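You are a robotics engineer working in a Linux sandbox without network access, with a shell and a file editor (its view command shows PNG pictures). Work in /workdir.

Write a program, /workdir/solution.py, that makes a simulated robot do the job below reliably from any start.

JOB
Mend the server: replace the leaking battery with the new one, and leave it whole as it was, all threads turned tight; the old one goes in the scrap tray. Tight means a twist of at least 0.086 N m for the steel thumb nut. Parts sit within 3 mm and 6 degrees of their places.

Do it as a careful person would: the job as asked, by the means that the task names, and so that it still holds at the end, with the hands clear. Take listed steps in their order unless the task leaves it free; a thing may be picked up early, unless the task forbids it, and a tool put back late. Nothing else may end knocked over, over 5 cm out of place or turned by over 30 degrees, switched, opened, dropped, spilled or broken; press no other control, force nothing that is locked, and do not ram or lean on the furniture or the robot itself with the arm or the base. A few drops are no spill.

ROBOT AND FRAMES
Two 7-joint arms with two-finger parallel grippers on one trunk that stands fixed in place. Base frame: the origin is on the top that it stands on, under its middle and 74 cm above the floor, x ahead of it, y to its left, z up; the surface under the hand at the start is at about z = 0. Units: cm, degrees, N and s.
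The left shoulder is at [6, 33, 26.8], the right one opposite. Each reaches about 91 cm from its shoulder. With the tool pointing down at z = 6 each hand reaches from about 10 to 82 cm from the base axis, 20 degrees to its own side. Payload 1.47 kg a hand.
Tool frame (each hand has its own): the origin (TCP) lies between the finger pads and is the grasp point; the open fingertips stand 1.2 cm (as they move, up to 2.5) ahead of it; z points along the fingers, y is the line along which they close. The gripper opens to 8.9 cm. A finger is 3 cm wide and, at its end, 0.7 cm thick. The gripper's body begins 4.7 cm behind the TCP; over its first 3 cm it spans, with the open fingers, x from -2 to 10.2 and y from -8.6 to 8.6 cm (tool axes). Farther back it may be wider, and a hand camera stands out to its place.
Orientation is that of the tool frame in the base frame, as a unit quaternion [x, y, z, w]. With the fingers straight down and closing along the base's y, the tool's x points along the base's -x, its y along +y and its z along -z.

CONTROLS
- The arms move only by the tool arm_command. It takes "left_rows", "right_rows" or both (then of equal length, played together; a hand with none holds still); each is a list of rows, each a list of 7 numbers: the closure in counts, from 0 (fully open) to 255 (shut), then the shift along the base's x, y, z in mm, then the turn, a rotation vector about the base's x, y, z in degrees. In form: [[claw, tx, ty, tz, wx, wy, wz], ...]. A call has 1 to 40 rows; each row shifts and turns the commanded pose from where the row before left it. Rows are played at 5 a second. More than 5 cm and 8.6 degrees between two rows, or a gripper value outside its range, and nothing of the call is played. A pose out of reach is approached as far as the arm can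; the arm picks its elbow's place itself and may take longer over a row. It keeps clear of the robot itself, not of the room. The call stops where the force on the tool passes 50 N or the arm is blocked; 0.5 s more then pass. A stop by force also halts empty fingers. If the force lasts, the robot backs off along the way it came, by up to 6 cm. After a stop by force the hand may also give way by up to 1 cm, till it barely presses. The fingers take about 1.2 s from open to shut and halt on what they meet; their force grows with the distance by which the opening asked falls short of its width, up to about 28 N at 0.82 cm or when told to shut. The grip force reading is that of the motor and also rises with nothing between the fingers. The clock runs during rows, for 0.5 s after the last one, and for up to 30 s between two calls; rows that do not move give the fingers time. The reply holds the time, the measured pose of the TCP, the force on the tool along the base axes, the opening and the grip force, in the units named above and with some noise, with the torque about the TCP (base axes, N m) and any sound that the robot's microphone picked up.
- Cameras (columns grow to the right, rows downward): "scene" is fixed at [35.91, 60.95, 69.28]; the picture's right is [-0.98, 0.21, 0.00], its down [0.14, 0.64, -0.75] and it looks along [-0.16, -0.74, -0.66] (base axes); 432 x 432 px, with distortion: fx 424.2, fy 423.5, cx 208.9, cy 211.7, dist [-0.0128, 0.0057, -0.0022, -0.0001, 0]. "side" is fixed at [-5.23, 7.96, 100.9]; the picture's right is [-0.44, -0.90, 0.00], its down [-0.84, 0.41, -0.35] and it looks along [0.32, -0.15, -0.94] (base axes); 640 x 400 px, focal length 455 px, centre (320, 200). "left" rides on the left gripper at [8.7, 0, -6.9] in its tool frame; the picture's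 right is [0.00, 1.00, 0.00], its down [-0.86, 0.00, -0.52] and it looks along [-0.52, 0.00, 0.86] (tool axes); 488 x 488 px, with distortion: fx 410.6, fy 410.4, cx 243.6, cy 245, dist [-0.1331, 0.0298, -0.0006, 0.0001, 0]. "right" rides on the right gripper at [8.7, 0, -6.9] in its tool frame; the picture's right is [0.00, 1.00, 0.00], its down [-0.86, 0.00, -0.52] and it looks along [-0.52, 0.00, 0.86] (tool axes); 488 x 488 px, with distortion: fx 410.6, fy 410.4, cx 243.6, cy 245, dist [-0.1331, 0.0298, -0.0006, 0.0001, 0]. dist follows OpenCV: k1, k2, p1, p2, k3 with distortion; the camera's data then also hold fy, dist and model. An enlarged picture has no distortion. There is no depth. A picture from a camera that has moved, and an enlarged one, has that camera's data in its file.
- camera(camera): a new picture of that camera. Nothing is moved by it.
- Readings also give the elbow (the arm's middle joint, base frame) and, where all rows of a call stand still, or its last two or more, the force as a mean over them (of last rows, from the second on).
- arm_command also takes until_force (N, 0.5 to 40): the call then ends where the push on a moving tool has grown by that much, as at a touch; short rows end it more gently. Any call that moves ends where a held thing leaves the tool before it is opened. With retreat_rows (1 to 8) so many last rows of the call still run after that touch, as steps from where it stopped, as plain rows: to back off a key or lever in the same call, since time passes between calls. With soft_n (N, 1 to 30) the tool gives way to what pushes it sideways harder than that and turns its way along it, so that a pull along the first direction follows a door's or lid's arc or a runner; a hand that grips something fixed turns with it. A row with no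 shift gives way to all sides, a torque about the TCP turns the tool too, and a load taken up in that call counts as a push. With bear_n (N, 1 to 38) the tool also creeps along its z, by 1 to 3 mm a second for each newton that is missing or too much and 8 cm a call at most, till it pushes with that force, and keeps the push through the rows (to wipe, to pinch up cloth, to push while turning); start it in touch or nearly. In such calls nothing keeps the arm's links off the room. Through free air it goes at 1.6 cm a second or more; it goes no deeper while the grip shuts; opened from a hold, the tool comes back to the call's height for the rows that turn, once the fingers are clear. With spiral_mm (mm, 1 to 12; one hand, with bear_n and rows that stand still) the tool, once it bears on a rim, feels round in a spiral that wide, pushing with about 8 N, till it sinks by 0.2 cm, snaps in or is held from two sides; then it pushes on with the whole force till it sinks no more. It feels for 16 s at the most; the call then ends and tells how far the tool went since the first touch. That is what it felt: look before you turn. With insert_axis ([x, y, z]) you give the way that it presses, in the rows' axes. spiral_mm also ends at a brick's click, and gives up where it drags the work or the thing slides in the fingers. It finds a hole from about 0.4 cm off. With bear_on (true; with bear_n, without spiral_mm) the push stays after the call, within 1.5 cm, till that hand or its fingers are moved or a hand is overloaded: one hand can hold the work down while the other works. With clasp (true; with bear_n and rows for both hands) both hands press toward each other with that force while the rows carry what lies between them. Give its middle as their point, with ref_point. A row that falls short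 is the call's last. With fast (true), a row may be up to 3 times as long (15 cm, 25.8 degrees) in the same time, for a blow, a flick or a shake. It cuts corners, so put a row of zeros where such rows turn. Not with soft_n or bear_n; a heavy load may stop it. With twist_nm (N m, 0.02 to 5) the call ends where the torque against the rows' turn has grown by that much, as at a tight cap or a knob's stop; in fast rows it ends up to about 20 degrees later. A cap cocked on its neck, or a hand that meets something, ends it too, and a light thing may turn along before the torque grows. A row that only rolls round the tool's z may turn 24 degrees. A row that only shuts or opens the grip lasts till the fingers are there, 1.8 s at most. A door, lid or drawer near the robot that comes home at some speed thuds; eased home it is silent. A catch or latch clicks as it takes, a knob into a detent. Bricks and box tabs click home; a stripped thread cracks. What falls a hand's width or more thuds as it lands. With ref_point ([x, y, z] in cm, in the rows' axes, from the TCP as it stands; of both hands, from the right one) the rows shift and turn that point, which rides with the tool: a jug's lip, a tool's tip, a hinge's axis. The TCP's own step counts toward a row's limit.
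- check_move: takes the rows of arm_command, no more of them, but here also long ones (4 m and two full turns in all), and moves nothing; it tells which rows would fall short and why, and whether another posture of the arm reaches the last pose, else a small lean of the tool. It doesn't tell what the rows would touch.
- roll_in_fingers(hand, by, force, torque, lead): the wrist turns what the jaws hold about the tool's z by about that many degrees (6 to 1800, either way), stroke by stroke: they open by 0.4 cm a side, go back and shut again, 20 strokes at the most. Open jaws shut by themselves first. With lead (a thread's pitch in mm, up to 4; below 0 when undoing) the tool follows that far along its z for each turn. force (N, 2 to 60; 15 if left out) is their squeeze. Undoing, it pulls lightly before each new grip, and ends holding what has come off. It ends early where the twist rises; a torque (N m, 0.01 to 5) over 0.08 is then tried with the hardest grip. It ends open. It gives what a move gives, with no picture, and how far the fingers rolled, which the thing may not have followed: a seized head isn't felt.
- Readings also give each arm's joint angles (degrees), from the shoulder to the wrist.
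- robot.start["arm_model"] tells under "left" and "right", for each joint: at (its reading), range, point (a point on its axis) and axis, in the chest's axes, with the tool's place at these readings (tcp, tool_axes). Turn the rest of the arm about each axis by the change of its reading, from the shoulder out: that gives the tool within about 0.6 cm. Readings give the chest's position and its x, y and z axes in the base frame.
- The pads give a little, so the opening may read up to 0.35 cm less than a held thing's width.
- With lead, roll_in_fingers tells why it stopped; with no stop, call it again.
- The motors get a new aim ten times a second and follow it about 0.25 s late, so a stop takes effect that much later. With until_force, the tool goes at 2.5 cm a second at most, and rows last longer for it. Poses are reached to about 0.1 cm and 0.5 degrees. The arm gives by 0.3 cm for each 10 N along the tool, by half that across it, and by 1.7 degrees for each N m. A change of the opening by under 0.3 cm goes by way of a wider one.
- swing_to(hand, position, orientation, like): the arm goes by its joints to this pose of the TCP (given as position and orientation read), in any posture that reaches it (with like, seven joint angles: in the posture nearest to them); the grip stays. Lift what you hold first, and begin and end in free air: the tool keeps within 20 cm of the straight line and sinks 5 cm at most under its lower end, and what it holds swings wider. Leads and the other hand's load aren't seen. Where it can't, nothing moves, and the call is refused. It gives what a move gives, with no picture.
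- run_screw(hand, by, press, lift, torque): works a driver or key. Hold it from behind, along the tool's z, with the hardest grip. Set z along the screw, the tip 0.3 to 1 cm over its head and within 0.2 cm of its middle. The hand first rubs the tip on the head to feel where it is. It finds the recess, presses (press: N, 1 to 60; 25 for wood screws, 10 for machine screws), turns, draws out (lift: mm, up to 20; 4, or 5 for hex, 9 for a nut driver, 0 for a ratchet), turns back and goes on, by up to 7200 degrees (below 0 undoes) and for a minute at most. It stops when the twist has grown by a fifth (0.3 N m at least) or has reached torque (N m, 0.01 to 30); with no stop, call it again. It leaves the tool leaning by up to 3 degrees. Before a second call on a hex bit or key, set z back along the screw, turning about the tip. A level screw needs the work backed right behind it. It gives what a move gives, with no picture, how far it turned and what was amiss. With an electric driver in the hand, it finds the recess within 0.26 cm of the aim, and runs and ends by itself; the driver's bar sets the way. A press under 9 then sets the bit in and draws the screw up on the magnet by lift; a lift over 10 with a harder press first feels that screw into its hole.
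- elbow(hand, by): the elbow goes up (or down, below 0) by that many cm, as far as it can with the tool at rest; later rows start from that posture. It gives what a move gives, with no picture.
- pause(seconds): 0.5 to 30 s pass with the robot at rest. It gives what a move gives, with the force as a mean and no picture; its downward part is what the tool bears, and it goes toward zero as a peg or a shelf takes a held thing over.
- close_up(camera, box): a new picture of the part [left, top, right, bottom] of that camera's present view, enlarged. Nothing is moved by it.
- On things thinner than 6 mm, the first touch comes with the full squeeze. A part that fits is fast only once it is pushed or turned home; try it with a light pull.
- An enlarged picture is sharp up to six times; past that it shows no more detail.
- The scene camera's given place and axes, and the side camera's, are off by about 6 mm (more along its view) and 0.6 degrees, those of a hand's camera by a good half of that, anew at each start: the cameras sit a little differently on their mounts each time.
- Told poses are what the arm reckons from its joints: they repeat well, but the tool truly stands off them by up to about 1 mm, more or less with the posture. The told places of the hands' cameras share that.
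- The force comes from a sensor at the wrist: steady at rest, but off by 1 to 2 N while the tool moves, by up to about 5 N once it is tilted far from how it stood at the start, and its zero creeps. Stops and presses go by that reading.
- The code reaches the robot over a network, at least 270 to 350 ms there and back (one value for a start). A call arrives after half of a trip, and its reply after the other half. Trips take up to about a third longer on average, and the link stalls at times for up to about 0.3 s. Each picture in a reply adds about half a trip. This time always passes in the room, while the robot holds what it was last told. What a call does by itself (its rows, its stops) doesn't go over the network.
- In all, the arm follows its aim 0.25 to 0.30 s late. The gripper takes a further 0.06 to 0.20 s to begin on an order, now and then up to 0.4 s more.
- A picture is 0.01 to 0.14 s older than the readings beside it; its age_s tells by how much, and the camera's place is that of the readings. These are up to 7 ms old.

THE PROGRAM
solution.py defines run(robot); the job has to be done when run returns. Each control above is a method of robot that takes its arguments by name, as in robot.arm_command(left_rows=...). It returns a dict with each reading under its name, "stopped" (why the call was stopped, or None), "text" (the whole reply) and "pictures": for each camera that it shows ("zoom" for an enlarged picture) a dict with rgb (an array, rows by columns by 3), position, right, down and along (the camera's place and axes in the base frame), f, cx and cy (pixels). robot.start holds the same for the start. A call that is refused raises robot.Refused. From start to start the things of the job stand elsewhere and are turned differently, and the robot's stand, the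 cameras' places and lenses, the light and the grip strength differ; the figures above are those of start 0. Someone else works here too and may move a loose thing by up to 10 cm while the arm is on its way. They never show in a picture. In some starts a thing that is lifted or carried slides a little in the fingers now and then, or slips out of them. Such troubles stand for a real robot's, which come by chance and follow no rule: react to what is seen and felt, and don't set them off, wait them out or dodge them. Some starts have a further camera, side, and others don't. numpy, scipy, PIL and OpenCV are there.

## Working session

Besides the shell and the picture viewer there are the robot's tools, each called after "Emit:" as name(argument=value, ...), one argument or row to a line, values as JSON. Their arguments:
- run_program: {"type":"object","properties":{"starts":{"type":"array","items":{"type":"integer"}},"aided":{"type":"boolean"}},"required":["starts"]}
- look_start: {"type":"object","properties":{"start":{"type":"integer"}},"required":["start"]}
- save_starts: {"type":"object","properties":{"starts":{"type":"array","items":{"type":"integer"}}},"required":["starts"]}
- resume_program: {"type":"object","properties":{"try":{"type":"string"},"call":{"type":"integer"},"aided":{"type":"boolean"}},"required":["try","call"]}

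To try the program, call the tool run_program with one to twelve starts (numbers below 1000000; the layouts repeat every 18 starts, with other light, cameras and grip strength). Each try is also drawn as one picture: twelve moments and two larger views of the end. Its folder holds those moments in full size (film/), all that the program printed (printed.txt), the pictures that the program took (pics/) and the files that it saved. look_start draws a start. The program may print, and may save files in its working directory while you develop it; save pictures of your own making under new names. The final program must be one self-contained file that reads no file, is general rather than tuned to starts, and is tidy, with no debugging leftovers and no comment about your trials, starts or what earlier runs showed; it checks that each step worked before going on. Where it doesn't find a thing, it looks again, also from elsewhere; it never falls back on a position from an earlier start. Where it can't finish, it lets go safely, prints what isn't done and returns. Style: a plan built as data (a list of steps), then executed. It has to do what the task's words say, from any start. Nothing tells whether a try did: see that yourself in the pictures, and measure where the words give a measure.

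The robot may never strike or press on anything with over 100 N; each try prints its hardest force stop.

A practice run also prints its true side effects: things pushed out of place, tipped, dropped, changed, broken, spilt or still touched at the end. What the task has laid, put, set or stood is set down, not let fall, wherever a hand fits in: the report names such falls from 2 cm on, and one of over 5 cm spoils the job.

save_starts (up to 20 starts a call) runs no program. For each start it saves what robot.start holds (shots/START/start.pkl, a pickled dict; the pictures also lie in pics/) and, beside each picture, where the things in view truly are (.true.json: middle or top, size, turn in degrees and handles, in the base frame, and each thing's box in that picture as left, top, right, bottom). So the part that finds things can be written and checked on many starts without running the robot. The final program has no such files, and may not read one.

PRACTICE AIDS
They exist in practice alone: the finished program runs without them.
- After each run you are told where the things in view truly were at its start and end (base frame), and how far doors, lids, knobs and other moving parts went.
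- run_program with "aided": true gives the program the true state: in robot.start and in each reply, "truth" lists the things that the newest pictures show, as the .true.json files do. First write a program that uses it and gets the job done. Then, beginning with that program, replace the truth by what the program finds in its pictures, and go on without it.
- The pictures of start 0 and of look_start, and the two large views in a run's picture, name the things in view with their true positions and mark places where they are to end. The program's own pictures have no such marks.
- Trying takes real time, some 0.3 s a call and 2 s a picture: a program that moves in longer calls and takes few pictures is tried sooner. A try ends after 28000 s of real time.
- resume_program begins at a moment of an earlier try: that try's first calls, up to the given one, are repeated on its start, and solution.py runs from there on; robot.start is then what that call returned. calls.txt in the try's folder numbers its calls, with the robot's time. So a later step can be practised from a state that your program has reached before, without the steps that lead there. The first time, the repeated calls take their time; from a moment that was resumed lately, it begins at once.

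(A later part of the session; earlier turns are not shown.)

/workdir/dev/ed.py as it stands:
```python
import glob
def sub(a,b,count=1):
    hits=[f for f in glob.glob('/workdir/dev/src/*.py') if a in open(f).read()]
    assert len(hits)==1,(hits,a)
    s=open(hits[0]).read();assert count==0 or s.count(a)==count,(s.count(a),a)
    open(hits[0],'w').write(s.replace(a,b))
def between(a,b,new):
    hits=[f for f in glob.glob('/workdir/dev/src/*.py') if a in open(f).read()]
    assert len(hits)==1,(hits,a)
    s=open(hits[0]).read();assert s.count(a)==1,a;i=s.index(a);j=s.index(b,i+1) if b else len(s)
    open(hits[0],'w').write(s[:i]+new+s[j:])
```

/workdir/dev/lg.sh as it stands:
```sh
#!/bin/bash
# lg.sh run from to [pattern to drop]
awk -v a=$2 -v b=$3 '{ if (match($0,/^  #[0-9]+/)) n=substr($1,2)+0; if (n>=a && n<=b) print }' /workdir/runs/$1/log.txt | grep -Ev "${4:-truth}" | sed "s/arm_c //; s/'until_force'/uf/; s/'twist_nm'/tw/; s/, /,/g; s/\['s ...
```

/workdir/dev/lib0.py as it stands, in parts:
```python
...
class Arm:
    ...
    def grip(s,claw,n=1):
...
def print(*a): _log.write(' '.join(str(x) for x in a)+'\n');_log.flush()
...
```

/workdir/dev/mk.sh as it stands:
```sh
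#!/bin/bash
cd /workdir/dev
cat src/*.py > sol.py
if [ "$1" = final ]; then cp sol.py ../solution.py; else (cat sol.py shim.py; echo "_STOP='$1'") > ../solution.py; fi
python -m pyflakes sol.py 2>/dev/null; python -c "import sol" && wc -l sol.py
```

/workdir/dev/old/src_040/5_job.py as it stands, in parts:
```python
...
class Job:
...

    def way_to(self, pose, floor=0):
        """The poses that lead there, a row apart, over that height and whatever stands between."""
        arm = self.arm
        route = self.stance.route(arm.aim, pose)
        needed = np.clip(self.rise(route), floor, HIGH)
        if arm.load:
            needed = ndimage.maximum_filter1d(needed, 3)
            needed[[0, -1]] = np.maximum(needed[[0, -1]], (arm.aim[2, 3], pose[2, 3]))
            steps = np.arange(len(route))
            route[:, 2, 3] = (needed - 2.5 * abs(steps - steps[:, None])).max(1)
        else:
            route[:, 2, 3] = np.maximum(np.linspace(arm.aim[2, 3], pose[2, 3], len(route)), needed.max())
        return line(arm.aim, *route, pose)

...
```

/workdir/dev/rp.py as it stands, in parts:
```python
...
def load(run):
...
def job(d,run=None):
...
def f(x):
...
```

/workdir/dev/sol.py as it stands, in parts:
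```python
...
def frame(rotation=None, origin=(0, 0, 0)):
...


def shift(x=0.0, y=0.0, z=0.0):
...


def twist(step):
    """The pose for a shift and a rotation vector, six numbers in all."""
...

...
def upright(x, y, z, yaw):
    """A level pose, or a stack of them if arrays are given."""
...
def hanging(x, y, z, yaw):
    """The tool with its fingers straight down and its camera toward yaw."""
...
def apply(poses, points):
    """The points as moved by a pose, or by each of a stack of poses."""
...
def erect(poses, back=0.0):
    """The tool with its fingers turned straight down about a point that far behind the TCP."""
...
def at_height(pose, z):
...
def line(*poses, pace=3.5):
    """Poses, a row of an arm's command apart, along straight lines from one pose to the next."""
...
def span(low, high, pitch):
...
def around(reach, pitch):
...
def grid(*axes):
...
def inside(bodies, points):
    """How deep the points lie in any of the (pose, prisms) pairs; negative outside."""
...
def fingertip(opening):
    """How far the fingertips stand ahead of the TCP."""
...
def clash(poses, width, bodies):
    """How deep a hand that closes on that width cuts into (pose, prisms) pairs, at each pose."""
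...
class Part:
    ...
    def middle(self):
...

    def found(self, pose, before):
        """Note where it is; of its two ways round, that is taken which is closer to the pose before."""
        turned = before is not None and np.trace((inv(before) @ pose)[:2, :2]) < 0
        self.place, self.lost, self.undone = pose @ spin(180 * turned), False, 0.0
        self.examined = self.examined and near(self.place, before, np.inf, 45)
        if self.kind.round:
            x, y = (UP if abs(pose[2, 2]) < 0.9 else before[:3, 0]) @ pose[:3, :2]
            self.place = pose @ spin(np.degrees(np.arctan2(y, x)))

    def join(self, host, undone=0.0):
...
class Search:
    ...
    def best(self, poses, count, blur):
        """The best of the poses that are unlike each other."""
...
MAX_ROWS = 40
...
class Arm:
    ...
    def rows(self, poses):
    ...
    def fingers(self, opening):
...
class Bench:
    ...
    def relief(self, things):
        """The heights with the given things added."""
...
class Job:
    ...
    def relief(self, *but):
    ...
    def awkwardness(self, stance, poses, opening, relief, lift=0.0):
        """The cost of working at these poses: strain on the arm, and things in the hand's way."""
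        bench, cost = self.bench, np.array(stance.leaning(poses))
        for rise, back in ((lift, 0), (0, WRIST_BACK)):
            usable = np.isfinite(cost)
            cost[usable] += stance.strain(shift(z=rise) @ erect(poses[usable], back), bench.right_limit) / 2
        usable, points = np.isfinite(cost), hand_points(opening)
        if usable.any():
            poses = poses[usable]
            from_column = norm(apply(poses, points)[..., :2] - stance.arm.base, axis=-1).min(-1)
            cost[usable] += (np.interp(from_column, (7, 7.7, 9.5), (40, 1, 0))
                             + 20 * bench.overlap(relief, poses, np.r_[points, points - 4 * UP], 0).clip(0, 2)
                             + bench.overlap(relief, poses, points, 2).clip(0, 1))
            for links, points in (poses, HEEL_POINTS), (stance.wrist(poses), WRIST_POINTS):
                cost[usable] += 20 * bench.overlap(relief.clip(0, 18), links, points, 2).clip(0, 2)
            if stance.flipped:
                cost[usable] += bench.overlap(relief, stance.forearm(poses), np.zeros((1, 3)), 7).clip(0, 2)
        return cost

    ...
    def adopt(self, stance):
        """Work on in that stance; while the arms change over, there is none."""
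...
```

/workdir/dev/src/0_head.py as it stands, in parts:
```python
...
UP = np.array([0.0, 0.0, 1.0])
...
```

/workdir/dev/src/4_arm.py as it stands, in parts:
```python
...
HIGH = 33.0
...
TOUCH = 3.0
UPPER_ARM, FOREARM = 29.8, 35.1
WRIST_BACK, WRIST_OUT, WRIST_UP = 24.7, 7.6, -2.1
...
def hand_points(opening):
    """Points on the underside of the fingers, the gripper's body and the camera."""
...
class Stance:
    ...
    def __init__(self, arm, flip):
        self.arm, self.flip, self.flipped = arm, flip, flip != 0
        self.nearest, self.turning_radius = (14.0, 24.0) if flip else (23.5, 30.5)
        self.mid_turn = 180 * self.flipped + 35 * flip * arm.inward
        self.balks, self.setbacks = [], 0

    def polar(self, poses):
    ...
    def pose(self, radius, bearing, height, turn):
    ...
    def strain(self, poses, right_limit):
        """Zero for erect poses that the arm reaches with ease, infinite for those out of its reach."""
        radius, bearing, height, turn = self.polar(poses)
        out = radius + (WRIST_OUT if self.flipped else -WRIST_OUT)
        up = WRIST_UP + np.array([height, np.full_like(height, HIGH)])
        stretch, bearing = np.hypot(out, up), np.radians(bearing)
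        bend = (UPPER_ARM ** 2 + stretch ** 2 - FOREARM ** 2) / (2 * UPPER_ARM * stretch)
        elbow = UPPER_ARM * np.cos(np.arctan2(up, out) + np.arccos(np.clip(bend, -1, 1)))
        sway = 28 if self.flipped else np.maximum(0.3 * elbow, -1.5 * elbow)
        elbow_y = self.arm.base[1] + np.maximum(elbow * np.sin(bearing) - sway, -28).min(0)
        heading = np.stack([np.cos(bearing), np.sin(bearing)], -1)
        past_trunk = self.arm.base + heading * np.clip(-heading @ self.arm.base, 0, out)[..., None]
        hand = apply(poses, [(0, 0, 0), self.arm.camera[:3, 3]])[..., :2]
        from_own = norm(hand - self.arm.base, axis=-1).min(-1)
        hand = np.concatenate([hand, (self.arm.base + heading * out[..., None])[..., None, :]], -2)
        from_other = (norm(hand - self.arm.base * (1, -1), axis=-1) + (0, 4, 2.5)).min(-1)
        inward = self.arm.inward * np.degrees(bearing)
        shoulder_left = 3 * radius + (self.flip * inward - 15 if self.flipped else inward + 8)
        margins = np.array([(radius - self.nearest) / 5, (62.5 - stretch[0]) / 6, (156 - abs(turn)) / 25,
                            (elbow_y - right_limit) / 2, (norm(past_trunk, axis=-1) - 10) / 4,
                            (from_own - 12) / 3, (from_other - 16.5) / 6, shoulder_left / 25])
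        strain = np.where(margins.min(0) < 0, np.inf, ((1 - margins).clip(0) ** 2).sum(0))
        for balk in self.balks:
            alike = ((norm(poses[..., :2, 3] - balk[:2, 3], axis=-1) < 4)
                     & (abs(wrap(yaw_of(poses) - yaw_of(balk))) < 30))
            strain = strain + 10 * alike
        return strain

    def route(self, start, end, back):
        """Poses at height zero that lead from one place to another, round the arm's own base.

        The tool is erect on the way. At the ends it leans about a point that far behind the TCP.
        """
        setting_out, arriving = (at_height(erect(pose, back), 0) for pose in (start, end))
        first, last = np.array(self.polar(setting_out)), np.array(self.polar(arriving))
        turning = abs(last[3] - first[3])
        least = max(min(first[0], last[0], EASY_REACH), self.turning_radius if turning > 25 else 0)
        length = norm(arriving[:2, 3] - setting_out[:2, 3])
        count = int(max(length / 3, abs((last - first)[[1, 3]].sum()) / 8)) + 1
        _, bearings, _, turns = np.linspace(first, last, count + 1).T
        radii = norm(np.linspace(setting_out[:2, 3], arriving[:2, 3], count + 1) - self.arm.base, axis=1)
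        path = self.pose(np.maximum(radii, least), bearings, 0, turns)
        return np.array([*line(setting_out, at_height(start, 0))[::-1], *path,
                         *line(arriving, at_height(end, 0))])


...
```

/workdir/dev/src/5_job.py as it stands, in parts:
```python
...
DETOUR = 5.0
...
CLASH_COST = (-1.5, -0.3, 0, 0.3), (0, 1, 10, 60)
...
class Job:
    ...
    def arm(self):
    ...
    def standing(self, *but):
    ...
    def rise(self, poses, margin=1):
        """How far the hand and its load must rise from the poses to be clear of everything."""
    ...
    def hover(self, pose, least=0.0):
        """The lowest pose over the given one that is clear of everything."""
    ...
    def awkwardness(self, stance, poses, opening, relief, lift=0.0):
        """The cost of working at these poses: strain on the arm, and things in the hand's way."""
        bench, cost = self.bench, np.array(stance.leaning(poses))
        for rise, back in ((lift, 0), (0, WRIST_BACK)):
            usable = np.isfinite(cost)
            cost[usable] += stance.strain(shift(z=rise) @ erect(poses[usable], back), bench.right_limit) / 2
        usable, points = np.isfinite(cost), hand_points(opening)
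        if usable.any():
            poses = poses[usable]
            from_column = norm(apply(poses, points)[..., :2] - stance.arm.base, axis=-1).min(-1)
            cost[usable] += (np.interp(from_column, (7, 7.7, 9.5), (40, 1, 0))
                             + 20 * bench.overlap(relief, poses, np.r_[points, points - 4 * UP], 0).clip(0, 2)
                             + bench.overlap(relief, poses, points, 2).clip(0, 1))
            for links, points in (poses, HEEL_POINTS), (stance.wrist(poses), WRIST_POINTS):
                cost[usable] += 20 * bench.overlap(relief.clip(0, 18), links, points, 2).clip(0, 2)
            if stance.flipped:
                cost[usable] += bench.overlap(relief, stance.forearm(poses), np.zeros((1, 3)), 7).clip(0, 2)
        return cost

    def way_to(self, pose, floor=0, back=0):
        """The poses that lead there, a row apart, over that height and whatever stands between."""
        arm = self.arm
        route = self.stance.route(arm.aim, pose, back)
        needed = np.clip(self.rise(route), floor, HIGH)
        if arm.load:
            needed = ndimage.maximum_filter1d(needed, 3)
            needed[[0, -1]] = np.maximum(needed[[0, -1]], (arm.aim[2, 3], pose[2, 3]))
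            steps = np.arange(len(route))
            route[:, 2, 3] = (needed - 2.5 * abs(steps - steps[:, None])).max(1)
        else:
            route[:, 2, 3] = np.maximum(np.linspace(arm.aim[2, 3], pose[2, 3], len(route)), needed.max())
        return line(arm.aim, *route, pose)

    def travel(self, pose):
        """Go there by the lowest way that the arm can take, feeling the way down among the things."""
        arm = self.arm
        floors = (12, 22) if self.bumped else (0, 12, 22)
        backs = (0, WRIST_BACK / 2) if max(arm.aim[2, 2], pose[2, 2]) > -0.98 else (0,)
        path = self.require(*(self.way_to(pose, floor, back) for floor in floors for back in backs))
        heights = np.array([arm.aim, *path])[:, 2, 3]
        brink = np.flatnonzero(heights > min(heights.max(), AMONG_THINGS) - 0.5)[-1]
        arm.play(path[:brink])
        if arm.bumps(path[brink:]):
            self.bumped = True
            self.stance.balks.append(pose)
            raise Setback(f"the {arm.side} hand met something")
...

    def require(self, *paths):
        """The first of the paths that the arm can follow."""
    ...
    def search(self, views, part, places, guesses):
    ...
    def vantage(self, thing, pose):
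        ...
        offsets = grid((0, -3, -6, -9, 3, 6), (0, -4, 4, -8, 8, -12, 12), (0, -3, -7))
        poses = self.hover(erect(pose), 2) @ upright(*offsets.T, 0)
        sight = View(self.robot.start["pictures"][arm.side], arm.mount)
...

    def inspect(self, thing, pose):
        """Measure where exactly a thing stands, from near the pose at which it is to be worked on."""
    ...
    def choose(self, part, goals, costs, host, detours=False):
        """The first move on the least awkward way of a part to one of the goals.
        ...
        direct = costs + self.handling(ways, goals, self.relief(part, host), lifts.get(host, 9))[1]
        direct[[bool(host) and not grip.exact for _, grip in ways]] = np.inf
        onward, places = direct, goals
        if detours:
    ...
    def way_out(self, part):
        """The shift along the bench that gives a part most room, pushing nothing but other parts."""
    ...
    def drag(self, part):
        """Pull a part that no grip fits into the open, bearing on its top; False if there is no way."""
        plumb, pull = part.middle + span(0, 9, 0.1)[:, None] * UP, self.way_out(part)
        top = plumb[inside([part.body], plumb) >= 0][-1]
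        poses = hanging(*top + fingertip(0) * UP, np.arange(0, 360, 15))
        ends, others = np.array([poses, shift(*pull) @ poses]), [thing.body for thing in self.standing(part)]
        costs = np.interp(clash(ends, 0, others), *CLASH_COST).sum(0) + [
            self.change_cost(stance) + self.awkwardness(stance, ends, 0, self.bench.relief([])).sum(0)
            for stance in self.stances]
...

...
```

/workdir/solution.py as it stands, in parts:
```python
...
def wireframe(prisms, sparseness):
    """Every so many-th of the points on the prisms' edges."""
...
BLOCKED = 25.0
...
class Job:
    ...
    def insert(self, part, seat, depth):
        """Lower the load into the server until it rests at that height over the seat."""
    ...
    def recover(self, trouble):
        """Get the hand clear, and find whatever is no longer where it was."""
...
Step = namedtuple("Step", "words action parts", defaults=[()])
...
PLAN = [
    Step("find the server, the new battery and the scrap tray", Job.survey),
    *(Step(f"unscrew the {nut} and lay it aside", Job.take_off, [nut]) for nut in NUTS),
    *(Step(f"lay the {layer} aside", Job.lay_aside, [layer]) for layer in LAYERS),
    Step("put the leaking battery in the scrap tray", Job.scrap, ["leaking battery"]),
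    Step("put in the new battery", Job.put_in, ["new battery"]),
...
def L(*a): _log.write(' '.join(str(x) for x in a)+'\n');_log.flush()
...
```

```bash
cd /workdir/dev; python - <<'E'
from ed import *
between('''    def route(self, start, end, back):''','''        first, last = np.array(self.polar(setting_out))''','''    def ceiling(self, poses):
        """How high the erect tool can go at these places."""
        out = self.polar(poses)[0] + self.wrist_out
        return np.sqrt((STRETCH ** 2 - out ** 2).clip(0)) - WRIST_UP

    def erected(self, pose):
        """The pose with the tool turned erect about that point of its axis which suits the arm best."""
        backs = np.linspace(0, WRIST_BACK, 4)
        poses = np.array([erect(pose, back) for back in backs])
        return at_height(poses[(self.strain(poses, -np.inf) + backs / 50).argmin()], pose[2, 3])

    def route(self, start, end):
        """Poses at height zero that lead from one place to another, round the arm's own base."""
        start, end = at_height(start, 0), at_height(end, 0)
        setting_out, arriving = self.erected(start), self.erected(end)
''')
sub('''        return np.array([*line(setting_out, at_height(start, 0))[::-1], *path,
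                         *line(arriving, at_height(end, 0))])''','''        return np.array([*line(setting_out, start)[::-1], *path, *line(arriving, end)])''')
sub('''    def way_to(self, pose, floor=0, back=0):''','''    def way_to(self, pose, floor=0):''')
sub("self.stance.route(arm.aim, pose, back)","self.stance.route(arm.aim, pose)")
sub('''        backs = (0, WRIST_BACK / 2) if max(arm.aim[2, 2], pose[2, 2]) > -0.98 else (0,)
        path = self.require(*(self.way_to(pose, floor, back) for floor in floors for back in backs))
''','''        path = self.require(*(self.way_to(pose, floor) for floor in floors))
''')
sub("UPPER_ARM, FOREARM = 29.8, 35.1","UPPER_ARM, FOREARM, STRETCH = 29.8, 35.1, 62.5")
sub("(62.5 - stretch[0])","(STRETCH - stretch[0])")
sub("        out = radius + (WRIST_OUT if self.flipped else -WRIST_OUT)\n","        out = radius + self.wrist_out\n")
sub("        self.mid_turn = 180","        self.wrist_out = WRIST_OUT if flip else -WRIST_OUT\n        self.mid_turn = 180")
sub('''            route[:, 2, 3] = np.maximum(np.linspace(arm.aim[2, 3], pose[2, 3], len(route)), needed.max())
''','''            level = np.maximum(np.linspace(arm.aim[2, 3], pose[2, 3], len(route)), needed.max())
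            route[:, 2, 3] = np.maximum(np.minimum(level, self.stance.ceiling(route)), needed)
''')
sub('''        needed = np.clip(self.rise(route), floor, HIGH)
        if arm.load:
            needed = ndimage.maximum_filter1d(needed, 3)
''','''        needed = ndimage.maximum_filter1d(np.clip(self.rise(route), floor, HIGH), 3)
        if arm.load:
''')
sub('''        for rise, back in ((lift, 0), (0, WRIST_BACK)):
            usable = np.isfinite(cost)
            cost[usable] += stance.strain(shift(z=rise) @ erect(poses[usable], back), bench.right_limit) / 2
''','''        for rise, back, most in ((lift, WRIST_BACK, np.inf), (0, 0, 20)):
            usable = np.isfinite(cost)
            strain = stance.strain(shift(z=rise) @ erect(poses[usable], back), bench.right_limit)
            cost[usable] += strain.clip(0, most) / 2
''')
sub("poses = self.hover(erect(pose), 2) @","poses = self.hover(self.stance.erected(pose), 2) @")
sub('''        direct[[bool(host) and not grip.exact for _, grip in ways]] = np.inf
''','''        direct[[not grip.exact for _, grip in ways]] += {self.server: np.inf, self.tray: 3 * DETOUR}.get(host, 0)
''')
sub('''        plumb, pull = part.middle + span(0, 9, 0.1)[:, None] * UP, self.way_out(part)
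        top = plumb[inside([part.body], plumb) >= 0][-1]
        poses = hanging(*top + fingertip(0) * UP, np.arange(0, 360, 15))
        ends, others = np.array([poses, shift(*pull) @ poses]), [thing.body for thing in self.standing(part)]
        costs = np.interp(clash(ends, 0, others), *CLASH_COST).sum(0) + [
''','''        alongs, leans, yaws = grid(around(0.25, 0.25), around(30, 30), range(0, 360, 15)).T
        poses = np.array([hanging(*part.top(along), yaw) @ twist([0, 0, 0, 0, lean, 0]) @ shift(z=-fingertip(0))
                          for along, lean, yaw in zip(alongs, leans, yaws)])
        pull, others = self.way_out(part), [thing.body for thing in self.standing(part)]
        ends = np.array([poses, shift(*pull) @ poses])
        costs = np.interp(clash(ends, 0, others), *CLASH_COST).sum(0) + 12 * abs(alongs) + [
''')
sub('''    def found(self, pose, before):''','''    def top(self, along):
        """The point on its upper side over a place that share of its length from its middle."""
        plumb = self.middle + along * self.kind.size[0] * self.pose[:3, 0] + span(0, 9, 0.1)[:, None] * UP
        return plumb[inside([self.body], plumb) >= 0][-1]

    def found(self, pose, before):''')
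E
./mk.sh ""; cat > t33.py <<'E'
from rp import *
r='042_start202';D=load(r)
d=D[max(D)]
J=job(d,r)
for a in J.arms:a.calibrated=True
p=J.spare;print(f(p.place))
class X(Exception):pass
def ad(s): 
    import inspect;l=inspect.stack()[1].frame.f_locals
    print('  drag',s.arm.side,s.flip,f(l['poses'][l['column']]),l['pull'],l['costs'].min());raise X
J.adopt=ad
for x,y,yaw in [(9.4,-25,10),(9.4,-18.7,9),(14,-30,60),(16,-35,-17),(12,-41,20),(9,-44,177),(5,-22,10),(3,-15,10),(16,31,-60),(10,23,0)]:
  p.place=upright(x,y,0,yaw);p.lost=False;print(x,y,yaw)
  g=(J.server.pose@p.seat)[None]
  for det in (False,True):
    c=J.choose(p,g,np.zeros(1),J.server,det);print('  %.1f'%c.cost,c.blocked,c.stance and (c.stance.arm.side,c.stance.flip,c.grip.width,f(p.pose@c.grip.pose),f(c.goal)))
  try: print('  ',J.drag(p))
  except X: pass
E
python t33.py;  W=200 ./lg.sh 042_start202 366 420 'sightings|truth|camer|calibr|fit|colour_sh' | head -40
```

```text
2102 sol.py
<9.43 -25.34 -0.13 y11.1 t-1.9,5.6>
9.4 -25 10
  inf True None
  111.1 True ('left', 0, 3.7, '<9.73 -24.94 3.03 y10.0 t28.2,5.0>', '<28.00 18.08 0.00 y30.0 t0.0,0.0>')
  drag left 0 <12.30 -24.38 3.94 y-165.0 t27.7,7.4> [0. 7. 0.] 18.99772286235528
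9.4 -18.7 9
  25.7 True ('right', 1, 3.7, '<9.40 -18.70 3.37 y9.0 t-0.0,-0.0>', '<26.25 -25.92 0.97 y-72.5 t0.0,0.0>')
  19.7 False ('right', 1, 3.7, '<10.14 -18.58 2.92 y9.0 t-0.0,-0.0>', '<32.00 -53.92 0.00 y120.0 t0.0,0.0>')
  drag right 1 <9.40 -18.70 4.27 y0.0 t-0.0,-0.0> [-1.77  1.77  0.  ] 4.492110346960294
14 -30 60
  inf True None
  110.2 True ('left', 0, 3.7, '<14.17 -29.71 3.03 y60.0 t14.3,24.8>', '<28.00 18.08 0.00 y30.0 t0.0,0.0>')
   False
16 -35 -17
  inf True None
  32.8 False ('right', 1, 3.7, '<16.32 -35.10 3.03 y-17.0 t27.4,-8.4>', '<32.00 -53.92 0.00 y-150.0 t0.0,0.0>')
  drag right -1 <17.99 -36.68 3.94 y105.0 t7.4,-27.7> [ 6.5  -3.75  0.  ] 22.110301194948605
12 -41 20
  inf True None
  85.1 True ('right', -1, 7, '<12.02 -41.05 2.53 y-70.0 t9.8,-26.9>', '<32.00 -53.92 0.00 y-150.0 t0.0,0.0>')
   False
9 -44 177
  inf True None
  122.4 True ('right', -1, 7, '<9.00 -44.05 2.53 y-93.0 t-1.5,-28.6>', '<32.00 -53.92 0.00 y30.0 t0.0,0.0>')
   False
5 -22 10
  inf True None
  60.9 False ('left', 0, 3.7, '<6.31 -21.77 2.58 y-170.0 t48.9,8.6>', '<8.00 18.08 0.00 y0.0 t0.0,0.0>')
  drag right 1 <5.61 -20.95 3.94 y60.0 t14.3,24.8> [0. 4. 0.] 18.87115169733264
3 -15 10
  inf True None
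  35.2 False ('right', 0, 3.7, '<4.31 -14.77 2.58 y-170.0 t48.9,8.6>', '<32.00 -53.92 0.00 y-120.0 t0.0,0.0>')
  drag right 1 <4.17 -15.31 3.94 y-15.0 t27.7,-7.4> [-0.52 -1.93  0.  ] 21.00229230941435
16 31 -60
  inf True None
  65.3 True ('right', 0, 3.7, '<16.17 30.71 3.03 y120.0 t14.3,-24.8>', '<32.00 -53.92 0.00 y180.0 t0.0,0.0>')
  drag right 0 <16.56 28.31 3.94 y75.0 t-7.4,-27.7> [ 2.33 -8.69  0.  ] 16.63358327809236
10 23 0
  inf True None
  35.1 False ('right', 0, 3.7, '<11.33 23.00 2.58 y180.0 t49.6,-0.0>', '<32.00 -53.92 0.00 y-120.0 t0.0,0.0>')
  drag right 0 <11.21 23.00 3.94 y0.0 t28.6,-0.0> [ 3.75 -6.5   0.  ] 15.960693284580955
  #366 t722 r 2 {uf: 9.0} <10.08 -18.57 4.88 y8.1 T179.8> w 5.11 F [-0.1,0.1,0.1] Tz 0.0 q [-53,16,138,164,158,-29,-83] el [11,-34,56]  
  #367 t724 r 1  <10.09 -18.56 4.88 y8.3 T179.8> w 5.11 F [0.0,0.2,0.1] Tz -0.01 q [-53,16,138,164,158,-29,-83] el [11,-34,56]  
  #368 t726 r 6 {uf: 6.0} <10.00 -18.56 2.95 y8.3 T179.7> w 5.11 F [-0.2,0.1,0.1] Tz 0.0 q [-48,10,131,164,161,-23,-87] el [10,-31,56]  
  #369 t728 r 1  <10.00 -18.56 2.92 y8.3 T179.8> w 0.0 F [-0.1,0.0,0.0] Tz -0.01 q [-48,10,131,164,161,-23,-87] el [10,-31,56]  
!! SETBACK the fingers missed the new battery
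 > recover the fingers missed the new battery
  #370 t729 r 1  <10.00 -18.56 2.92 y8.3 T179.8> w 1.01 F [-0.1,0.1,0.0] Tz -0.01 q [-48,10,131,164,161,-23,-87] el [10,-31,56]  
  #371 t730 r 2  <10.04 -18.59 5.83 y8.1 T179.8> w 1.01 F [0.0,0.2,0.2] Tz -0.01 q [-55,18,140,164,158,-32,-82] el [12,-35,56]  
 = choose new battery -> 29.41 True rightF G3.7E <26.25 -25.92 0.97 y-72.5 t0.0,0.0> True 
 = choose new battery -> 24.60 False rightF G3.7 <32.00 -53.92 0.00 y120.0 t0.0,0.0> False (5.8s)
 > adopt rightF
 > inspect new battery <9.61 -18.62 3.03 y-171.6 T150.0>
  #373 t743 r 31  <12.05 -14.20 12.80 y-171.7 T179.7> w 8.83 F [0.0,0.1,0.2] Tz -0.01 q [-47,25,132,151,156,-49,96] el [15,-37,55]  
!! SETBACK the new battery is not where it was
 > recover the new battery is not where it was
  #375 t745 r 1  <12.06 -14.18 12.80 y-171.6 T179.6> w 8.83 F [0.1,0.2,0.2] Tz -0.01 q [-46,25,132,151,156,-49,96] el [15,-37,55]  
  #376 t746 r 2  <12.06 -14.18 12.80 y-171.6 T179.6> w 8.83 F [0.2,0.2,0.2] Tz -0.01 q [-46,25,132,151,156,-49,96] el [15,-37,55]  
 > find new battery
 > views_round new battery 27
 > adopt rightN
  #378 t750 r 14  <32.22 -6.86 32.95 y-100.1 T179.9> w 8.83 F [0.2,-0.1,0.1] Tz -0.01 q [-15,38,98,93,142,-92,3] el [24,-32,50]  
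  #379 t755 swing r 0  <35.73 -3.32 33.02 y45.0 T179.7> w 8.83 F [0.0,0.1,0.3] Tz -0.01 q [43,-12,1,112,0,79,0] el [5,-33,57]  
  #382 t759 r 14  <17.79 -12.74 26.95 y-14.8 T179.8> w 8.83 F [0.2,-0.1,-0.1] Tz -0.01 q [40,-52,14,149,11,82,62] el [-10,-45,49]  
  #386 t764 r 11  <17.08 -7.37 26.97 y30.0 T179.6> w 8.83 F [0.2,-0.3,0.2] Tz 0.0 q [51,-41,12,144,8,76,28] el [-5,-44,52]  
  #390 t767 r 8  <13.66 -8.78 26.99 y60.0 T179.7> w 8.83 F [0.3,0.0,0.0] Tz 0.0 q [61,-46,8,147,6,79,6] el [-3,-48,51]  
  #394 t772 r 14  <8.35 -8.01 27.06 y105.0 T179.7> w 8.83 F [0.3,0.0,0.1] Tz -0.01 q [74,-47,8,148,6,79,-26] el [0,-50,51]  
 = views_round new battery 27 -> v383,387,391,395 
 = run -> (<9.43 -25.34 -0.13 y11.1 t-1.9,5.6> 0.72) (5.0s)
 > views_round new battery 12.97 -1
 > adopt leftN
  #397 t782 r 15  <35.68 -3.38 32.96 y45.0 T179.9> w 8.83 F [0.1,-0.1,0.1] Tz -0.01 q [48,-12,-3,113,-1,79,0] el [6,-34,57]  
  #398 t786 swing r 0  <12.86 -21.12 114.66 y-119.9 T44.1> w 8.83 F [1.1,1.9,-0.5] Tz -0.08 q [58,-8,1,23,2,30,-1] el [6,-32,57]  
  #399 swing_to REFUSED it found no way there; nothing moved {'hand': 'left','position': [35.698484809834994,3.3015151901650093,33.000000000000014],'like': [45.01572639726283,-11.47609276943939,-0.019
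  #400 t788 swing l 0  <36.88 -6.91 79.15 y-52.2 T112.0> w 3.19 F [0.7,0.6,-0.4] Tz -0.13 q [52,-10,0,68,1,54,0] el [6,33,57]  
  #401 t790 swing l 0  <35.66 3.31 32.99 y-44.8 T179.8> w 3.19 F [0.8,-0.1,0.1] Tz 0.01 q [45,-12,0,113,0,79,0] el [5,34,57]  
  #404 t796 l 16  <12.40 -11.23 14.27 y59.8 T179.7> w 8.8 F [0.8,-0.5,-0.2] Tz 0.01 q [52,2,30,130,-2,48,143] el [7,27,56]  
  #405 t797 l 2 {uf: 9.0} <12.42 -11.21 12.91 y59.6 T179.7> w 8.8 F [0.6,-0.5,-0.5] Tz 0.01 q [52,4,30,131,-3,46,144] el [8,26,56]  
  #409 t801 l 8  <15.05 -13.75 12.99 y29.7 T179.7> w 8.8 F [0.5,-0.4,-0.6] Tz 0.01 q [50,10,30,124,-7,48,114] el [10,24,55]  
  #413 t804 l 6  <15.72 -15.42 12.95 y14.7 T179.9> w 8.83 F [0.6,-0.4,-0.5] Tz 0.01 q [49,13,31,120,-9,49,100] el [11,23,54]  
  #417 t808 l 8  <15.75 -19.10 13.05 y-15.2 T179.8> w 8.8 F [0.7,-0.5,-0.5] Tz 0.01 q [48,21,34,111,-14,53,74] el [13,20,53]  
```

```bash
cd /workdir/dev; python - <<'E'
from ed import *
sub('''            from_column = norm(apply(poses, points)[..., :2] - stance.arm.base, axis=-1).min(-1)
''','''            from_column = np.min([norm(apply(poses, points)[..., :2] - arm.base, axis=-1)
                                  for arm in self.arms], axis=(0, -1))
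''')
E
./mk.sh final; (cat sol.py; cat <<'E'

def run(robot):
    import pickle,re
    J=Job(robot);J.bench.heights[:]=0;J.bench.mat[:]=True;rng=np.random.default_rng(int(robot.start['left_position'][0]*100));out=[]
    k=int(rng.integers(1000))
    for st in J.stances[1],J.stances[2],J.stances[4],J.stances[0]:
        J.adopt(st);arm=st.arm
        for op in (0.2,5.1):
            arm.fingers(op);n=0
            for _ in range(4000):
                r,b=rng.uniform(8,15),np.radians(rng.uniform(-90,100));yaw=rng.uniform(0,360);lean=rng.choice([0,30,-30,30,-30,50,-50])
                pose=hanging(6+r*np.cos(b),-33+r*np.sin(b),1.9 if op<1 else 0.9,yaw)@twist([0,0,0,0,lean,0])@shift(z=-fingertip(op))
                c=J.awkwardness(st,pose[None],op,J.relief(),5)[0]
                if not c<60: continue
                path=J.way_to(shift(z=4)@pose)+line(shift(z=4)@pose,pose)
                path = path[:-1][::len(path) // MAX_ROWS + 1] + path[-1:]
                t=robot.check_move(**arm.rows(path[-40:]))['text']
                out.append((arm.side,st.flip,op,pose,lean,c,len(path),t));n+=1
                if n>=40: break
    pickle.dump(out,open('probe.pkl','wb'))
E
) > ../solution.py
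```

```text
2103 sol.py
```

Emit:
run_program(
  starts=[202,213,227],
  aided=true,
)

```text
start 202: the program ran to its end; ended at 167 s after 342 calls; force stops 0; side effects: none; picture: runs/043_start202/film.png
truly, at the start (base frame, cm): server base middle [26.2, -25.9, 4.4], turned -73.0 degrees; new battery middle [9.4, -18.7, 1.0], turned 9.0 degrees; server cover middle [26.2, -25.9, 5.7], turned -73.0 degrees; steel thumb nut middle [24.6, -20.6, 8.5], turned -73.0 degrees; steel thumb nut middle [27.8, -31.2, 8.5], turned -73.0 degrees; box file middle [59.5, -75.0, 18.0], turned -90.0 degrees; scrap tray middle [16.5, -48.8, 1.5], turned -6.0 degrees; server leaflet middle [52.1, -25.7, 13.3], turned -106.0 degrees
truly, at the end (base frame, cm): server base middle [26.2, -25.9, 4.4], turned -73.0 degrees; new battery middle [9.4, -18.7, 1.0], turned 9.0 degrees; server cover middle [26.2, -25.9, 5.7], turned -73.0 degrees; steel thumb nut middle [24.6, -20.6, 8.5], turned -73.0 degrees; steel thumb nut middle [27.8, -31.2, 8.5], turned -73.0 degrees; server leaflet middle [52.1, -25.7, 13.3], turned -106.0 degrees; coffee mug middle [42.1, 22.0, 4.8], turned 168.0 degrees

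start 213: the program ran to its end; ended at 180 s after 342 calls; force stops 0; side effects: none; picture: runs/043_start213/film.png
truly, at the start (base frame, cm): server base middle [22.8, -21.6, 4.4], turned -78.0 degrees; new battery middle [21.1, -37.0, 1.0], turned -17.0 degrees; server cover middle [22.8, -21.6, 5.7], turned -78.0 degrees; steel thumb nut middle [21.6, -16.2, 8.5], turned -78.0 degrees; steel thumb nut middle [24.0, -26.9, 8.5], turned -78.0 degrees; server leaflet middle [48.4, -19.3, 13.3], turned -102.0 degrees; coffee mug middle [47.1, 17.0, 4.8], turned 168.0 degrees; box file middle [64.5, -80.0, 18.0], turned -90.0 degrees; scrap tray middle [14.9, -51.8, 1.5], turned -28.0 degrees
truly, at the end (base frame, cm): server base middle [22.8, -21.6, 4.4], turned -78.0 degrees; new battery middle [21.1, -37.0, 1.0], turned -17.0 degrees; server cover middle [22.8, -21.6, 5.7], turned -78.0 degrees; steel thumb nut middle [21.6, -16.2, 8.5], turned -78.0 degrees; steel thumb nut middle [24.0, -26.9, 8.5], turned -78.0 degrees; server leaflet middle [48.4, -19.3, 13.3], turned -102.0 degrees; coffee mug middle [47.1, 17.0, 4.8], turned 168.0 degrees

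start 227: the program ran to its end; ended at 154 s after 340 calls; force stops 0; side effects: none; picture: runs/043_start227/film.png
truly, at the start (base frame, cm): server base middle [21.5, -36.3, 4.4], turned -95.0 degrees; new battery middle [9.9, -50.8, 1.0], turned 177.0 degrees; main board middle [21.5, -36.3, 4.9], turned -95.0 degrees; server cover middle [21.5, -36.3, 5.7], turned -95.0 degrees; steel thumb nut middle [22.0, -30.9, 8.5], turned -95.0 degrees; steel thumb nut middle [21.0, -41.8, 8.5], turned -95.0 degrees; scrap tray top [28.7, -56.6, 0.3], turned 9.0 degrees; coffee mug middle [47.1, 7.0, 4.8], turned 168.0 degrees; pen pot middle [71.5, 8.0, 4.9], turned -90.0 degrees
truly, at the end (base frame, cm): server base middle [21.5, -36.3, 4.4], turned -95.0 degrees; new battery middle [9.9, -50.8, 1.0], turned 177.0 degrees; main board middle [21.5, -36.3, 4.9], turned -95.0 degrees; server cover middle [21.5, -36.3, 5.7], turned -95.0 degrees; steel thumb nut middle [22.0, -30.9, 8.5], turned -95.0 degrees; steel thumb nut middle [21.0, -41.8, 8.5], turned -95.0 degrees; scrap tray top [28.7, -56.6, 0.3], turned 9.0 degrees; coffee mug middle [47.1, 7.0, 4.8], turned 168.0 degrees
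```

```bash
cd /workdir/dev; cat > t34.py <<'E'
from rp import *
import glob,collections
R=[x for p in glob.glob('../runs/043_*/probe.pkl') for x in pickle.load(open(p,'rb'))]
B=np.array([6,-33])
rows=[]
for side,fl,op,pose,lean,c,n,t in R:
    ok='fall short' not in t
    why=re.search(r'\(row \d+: ([^;]*)',t);why=why[1][:25] if why else ''
    bad=[int(x) for x in re.findall(r'\d+',t.split('(')[0])] if not ok else []
    fc=norm(apply(pose,hand_points(op))[:,:2]-B,axis=1).min()
    rows.append(dict(side=side,fl=fl,op=op,lean=lean,c=c,ok=ok,why=why,last=n in bad,first=n-min(bad) if bad else 0,r=norm(pose[:2,3]-B),fc=fc,rw=norm(erect(pose,WRIST_BACK)[:2,3]-B),pose=pose))
pickle.dump(rows,open('nb.pkl','wb'))
for key in sorted({(r['side'],r['fl']) for r in rows}):
    S=[r for r in rows if (r['side'],r['fl'])==key];print(key,collections.Counter((r['why'],r['last']) for r in S))
    for nm,ed in (('c',(0,5,12,16,25,45,61)),('fc',(0,5,6,7,7.7,9,20)),('r',(8,10,12,14,15)),('rw',(14,16,18,20,22,25,28,40))):
        print('  ',nm,' '.join('%g-:%d/%d'%(a,sum(r['ok'] for r in S if a<=r[nm]<b),sum(1 for r in S if a<=r[nm]<b)) for a,b in zip(ed,ed[1:])))
E
python t34.py
```

```text
('left', 0) Counter({('', False): 152, ('the arm would meet the ro', True): 31, ('the arm would meet the ro', False): 30, ('the arm would meet the ot', True): 22, ('the arm would meet the ot', False): 5})
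   c 0-:0/0 5-:59/63 12-:37/45 16-:11/17 25-:3/6 45-:42/109
   fc 0-:1/31 5-:6/20 6-:9/25 7-:11/24 7.7-:33/47 9-:92/93
   r 8-:0/21 10-:25/70 12-:64/84 14-:35/37
   rw 14-:0/0 16-:2/13 18-:1/23 20-:19/43 22-:50/76 25-:47/48 28-:33/37
('right', -1) Counter({('', False): 145, ('the arm would meet the ro', True): 68, ('the arm would meet the ro', False): 21, ('joint 5 at its end (1 is ', False): 4, ('joint 5 at its end (1 is ', True): 2})
   c 0-:29/30 5-:16/18 12-:61/77 16-:5/9 25-:11/15 45-:23/91
   fc 0-:0/30 5-:4/24 6-:13/30 7-:25/36 7.7-:36/51 9-:67/69
   r 8-:1/22 10-:12/55 12-:65/88 14-:44/50
   rw 14-:9/16 16-:1/12 18-:6/31 20-:19/41 22-:52/78 25-:58/62 28-:0/0
('right', 0) Counter({('', False): 212, ('the arm would meet the ro', True): 15, ('the arm would meet the ro', False): 13})
   c 0-:0/0 5-:140/140 12-:22/25 16-:11/12 25-:0/1 45-:39/62
   fc 0-:0/0 5-:0/2 6-:0/2 7-:1/5 7.7-:21/28 9-:190/203
   r 8-:0/1 10-:14/24 12-:80/88 14-:52/56
   rw 14-:0/0 16-:0/0 18-:0/0 20-:0/0 22-:66/80 25-:125/135 28-:21/25
('right', 1) Counter({('the arm would meet the ro', False): 98, ('', False): 94, ('the arm would meet the ro', True): 48})
   c 0-:26/38 5-:8/10 12-:51/87 16-:1/5 25-:4/13 45-:4/87
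   fc 0-:0/28 5-:1/25 6-:3/35 7-:5/22 7.7-:30/59 9-:55/71
   r 8-:0/28 10-:10/59 12-:31/61 14-:26/53
   rw 14-:2/18 16-:0/15 18-:0/28 20-:12/49 22-:40/72 25-:38/54 28-:2/4
```

```bash
cd /workdir/dev; cat > push.py <<'E'

def _push(job):
    global BLOCKED
    sx,sy=job.server.pose[:2,3]
    T={(26.2,-25.9):'bt',(22.8,-21.6):'b',(21.5,-36.3):'b',(17.4,11.0):'t',(12.4,-12.7):'t',(31.3,13.9):'t'}
    what=[v for k,v in T.items() if np.hypot(k[0]-sx,k[1]-sy)<1.2]
    for w in what[0] if what else '':
        p=job.spare if w=='b' else job.tray;B=np.array([6,-33.])
        d=B-p.middle[:2];d/=norm(d);pts=apply(p.pose,wireframe(p.prisms,1))[:,:2]
        k=max(k for k in np.arange(0,10,.1) if all(norm(pts+j*d-B,axis=1).min()>7.2 for j in np.arange(0,k+.05,.1)))
        for _ in range(3):
            if k<1: break
            job.way_out=lambda part:np.r_[k*d,0]
            try:
                L('PUSH',p.name,k)
                if job.drag(p): break
            except Setback as e: job.recover(e)
            k-=0.8
        del job.way_out
        print('pushed',p.name,p.middle.round(1),'r %.1f'%norm(p.middle[:2]-B))
PLAN.insert(1,Step('push',_push))
E
./mk.sh ""; cat push.py >> ../solution.py
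```

```text
2103 sol.py
```

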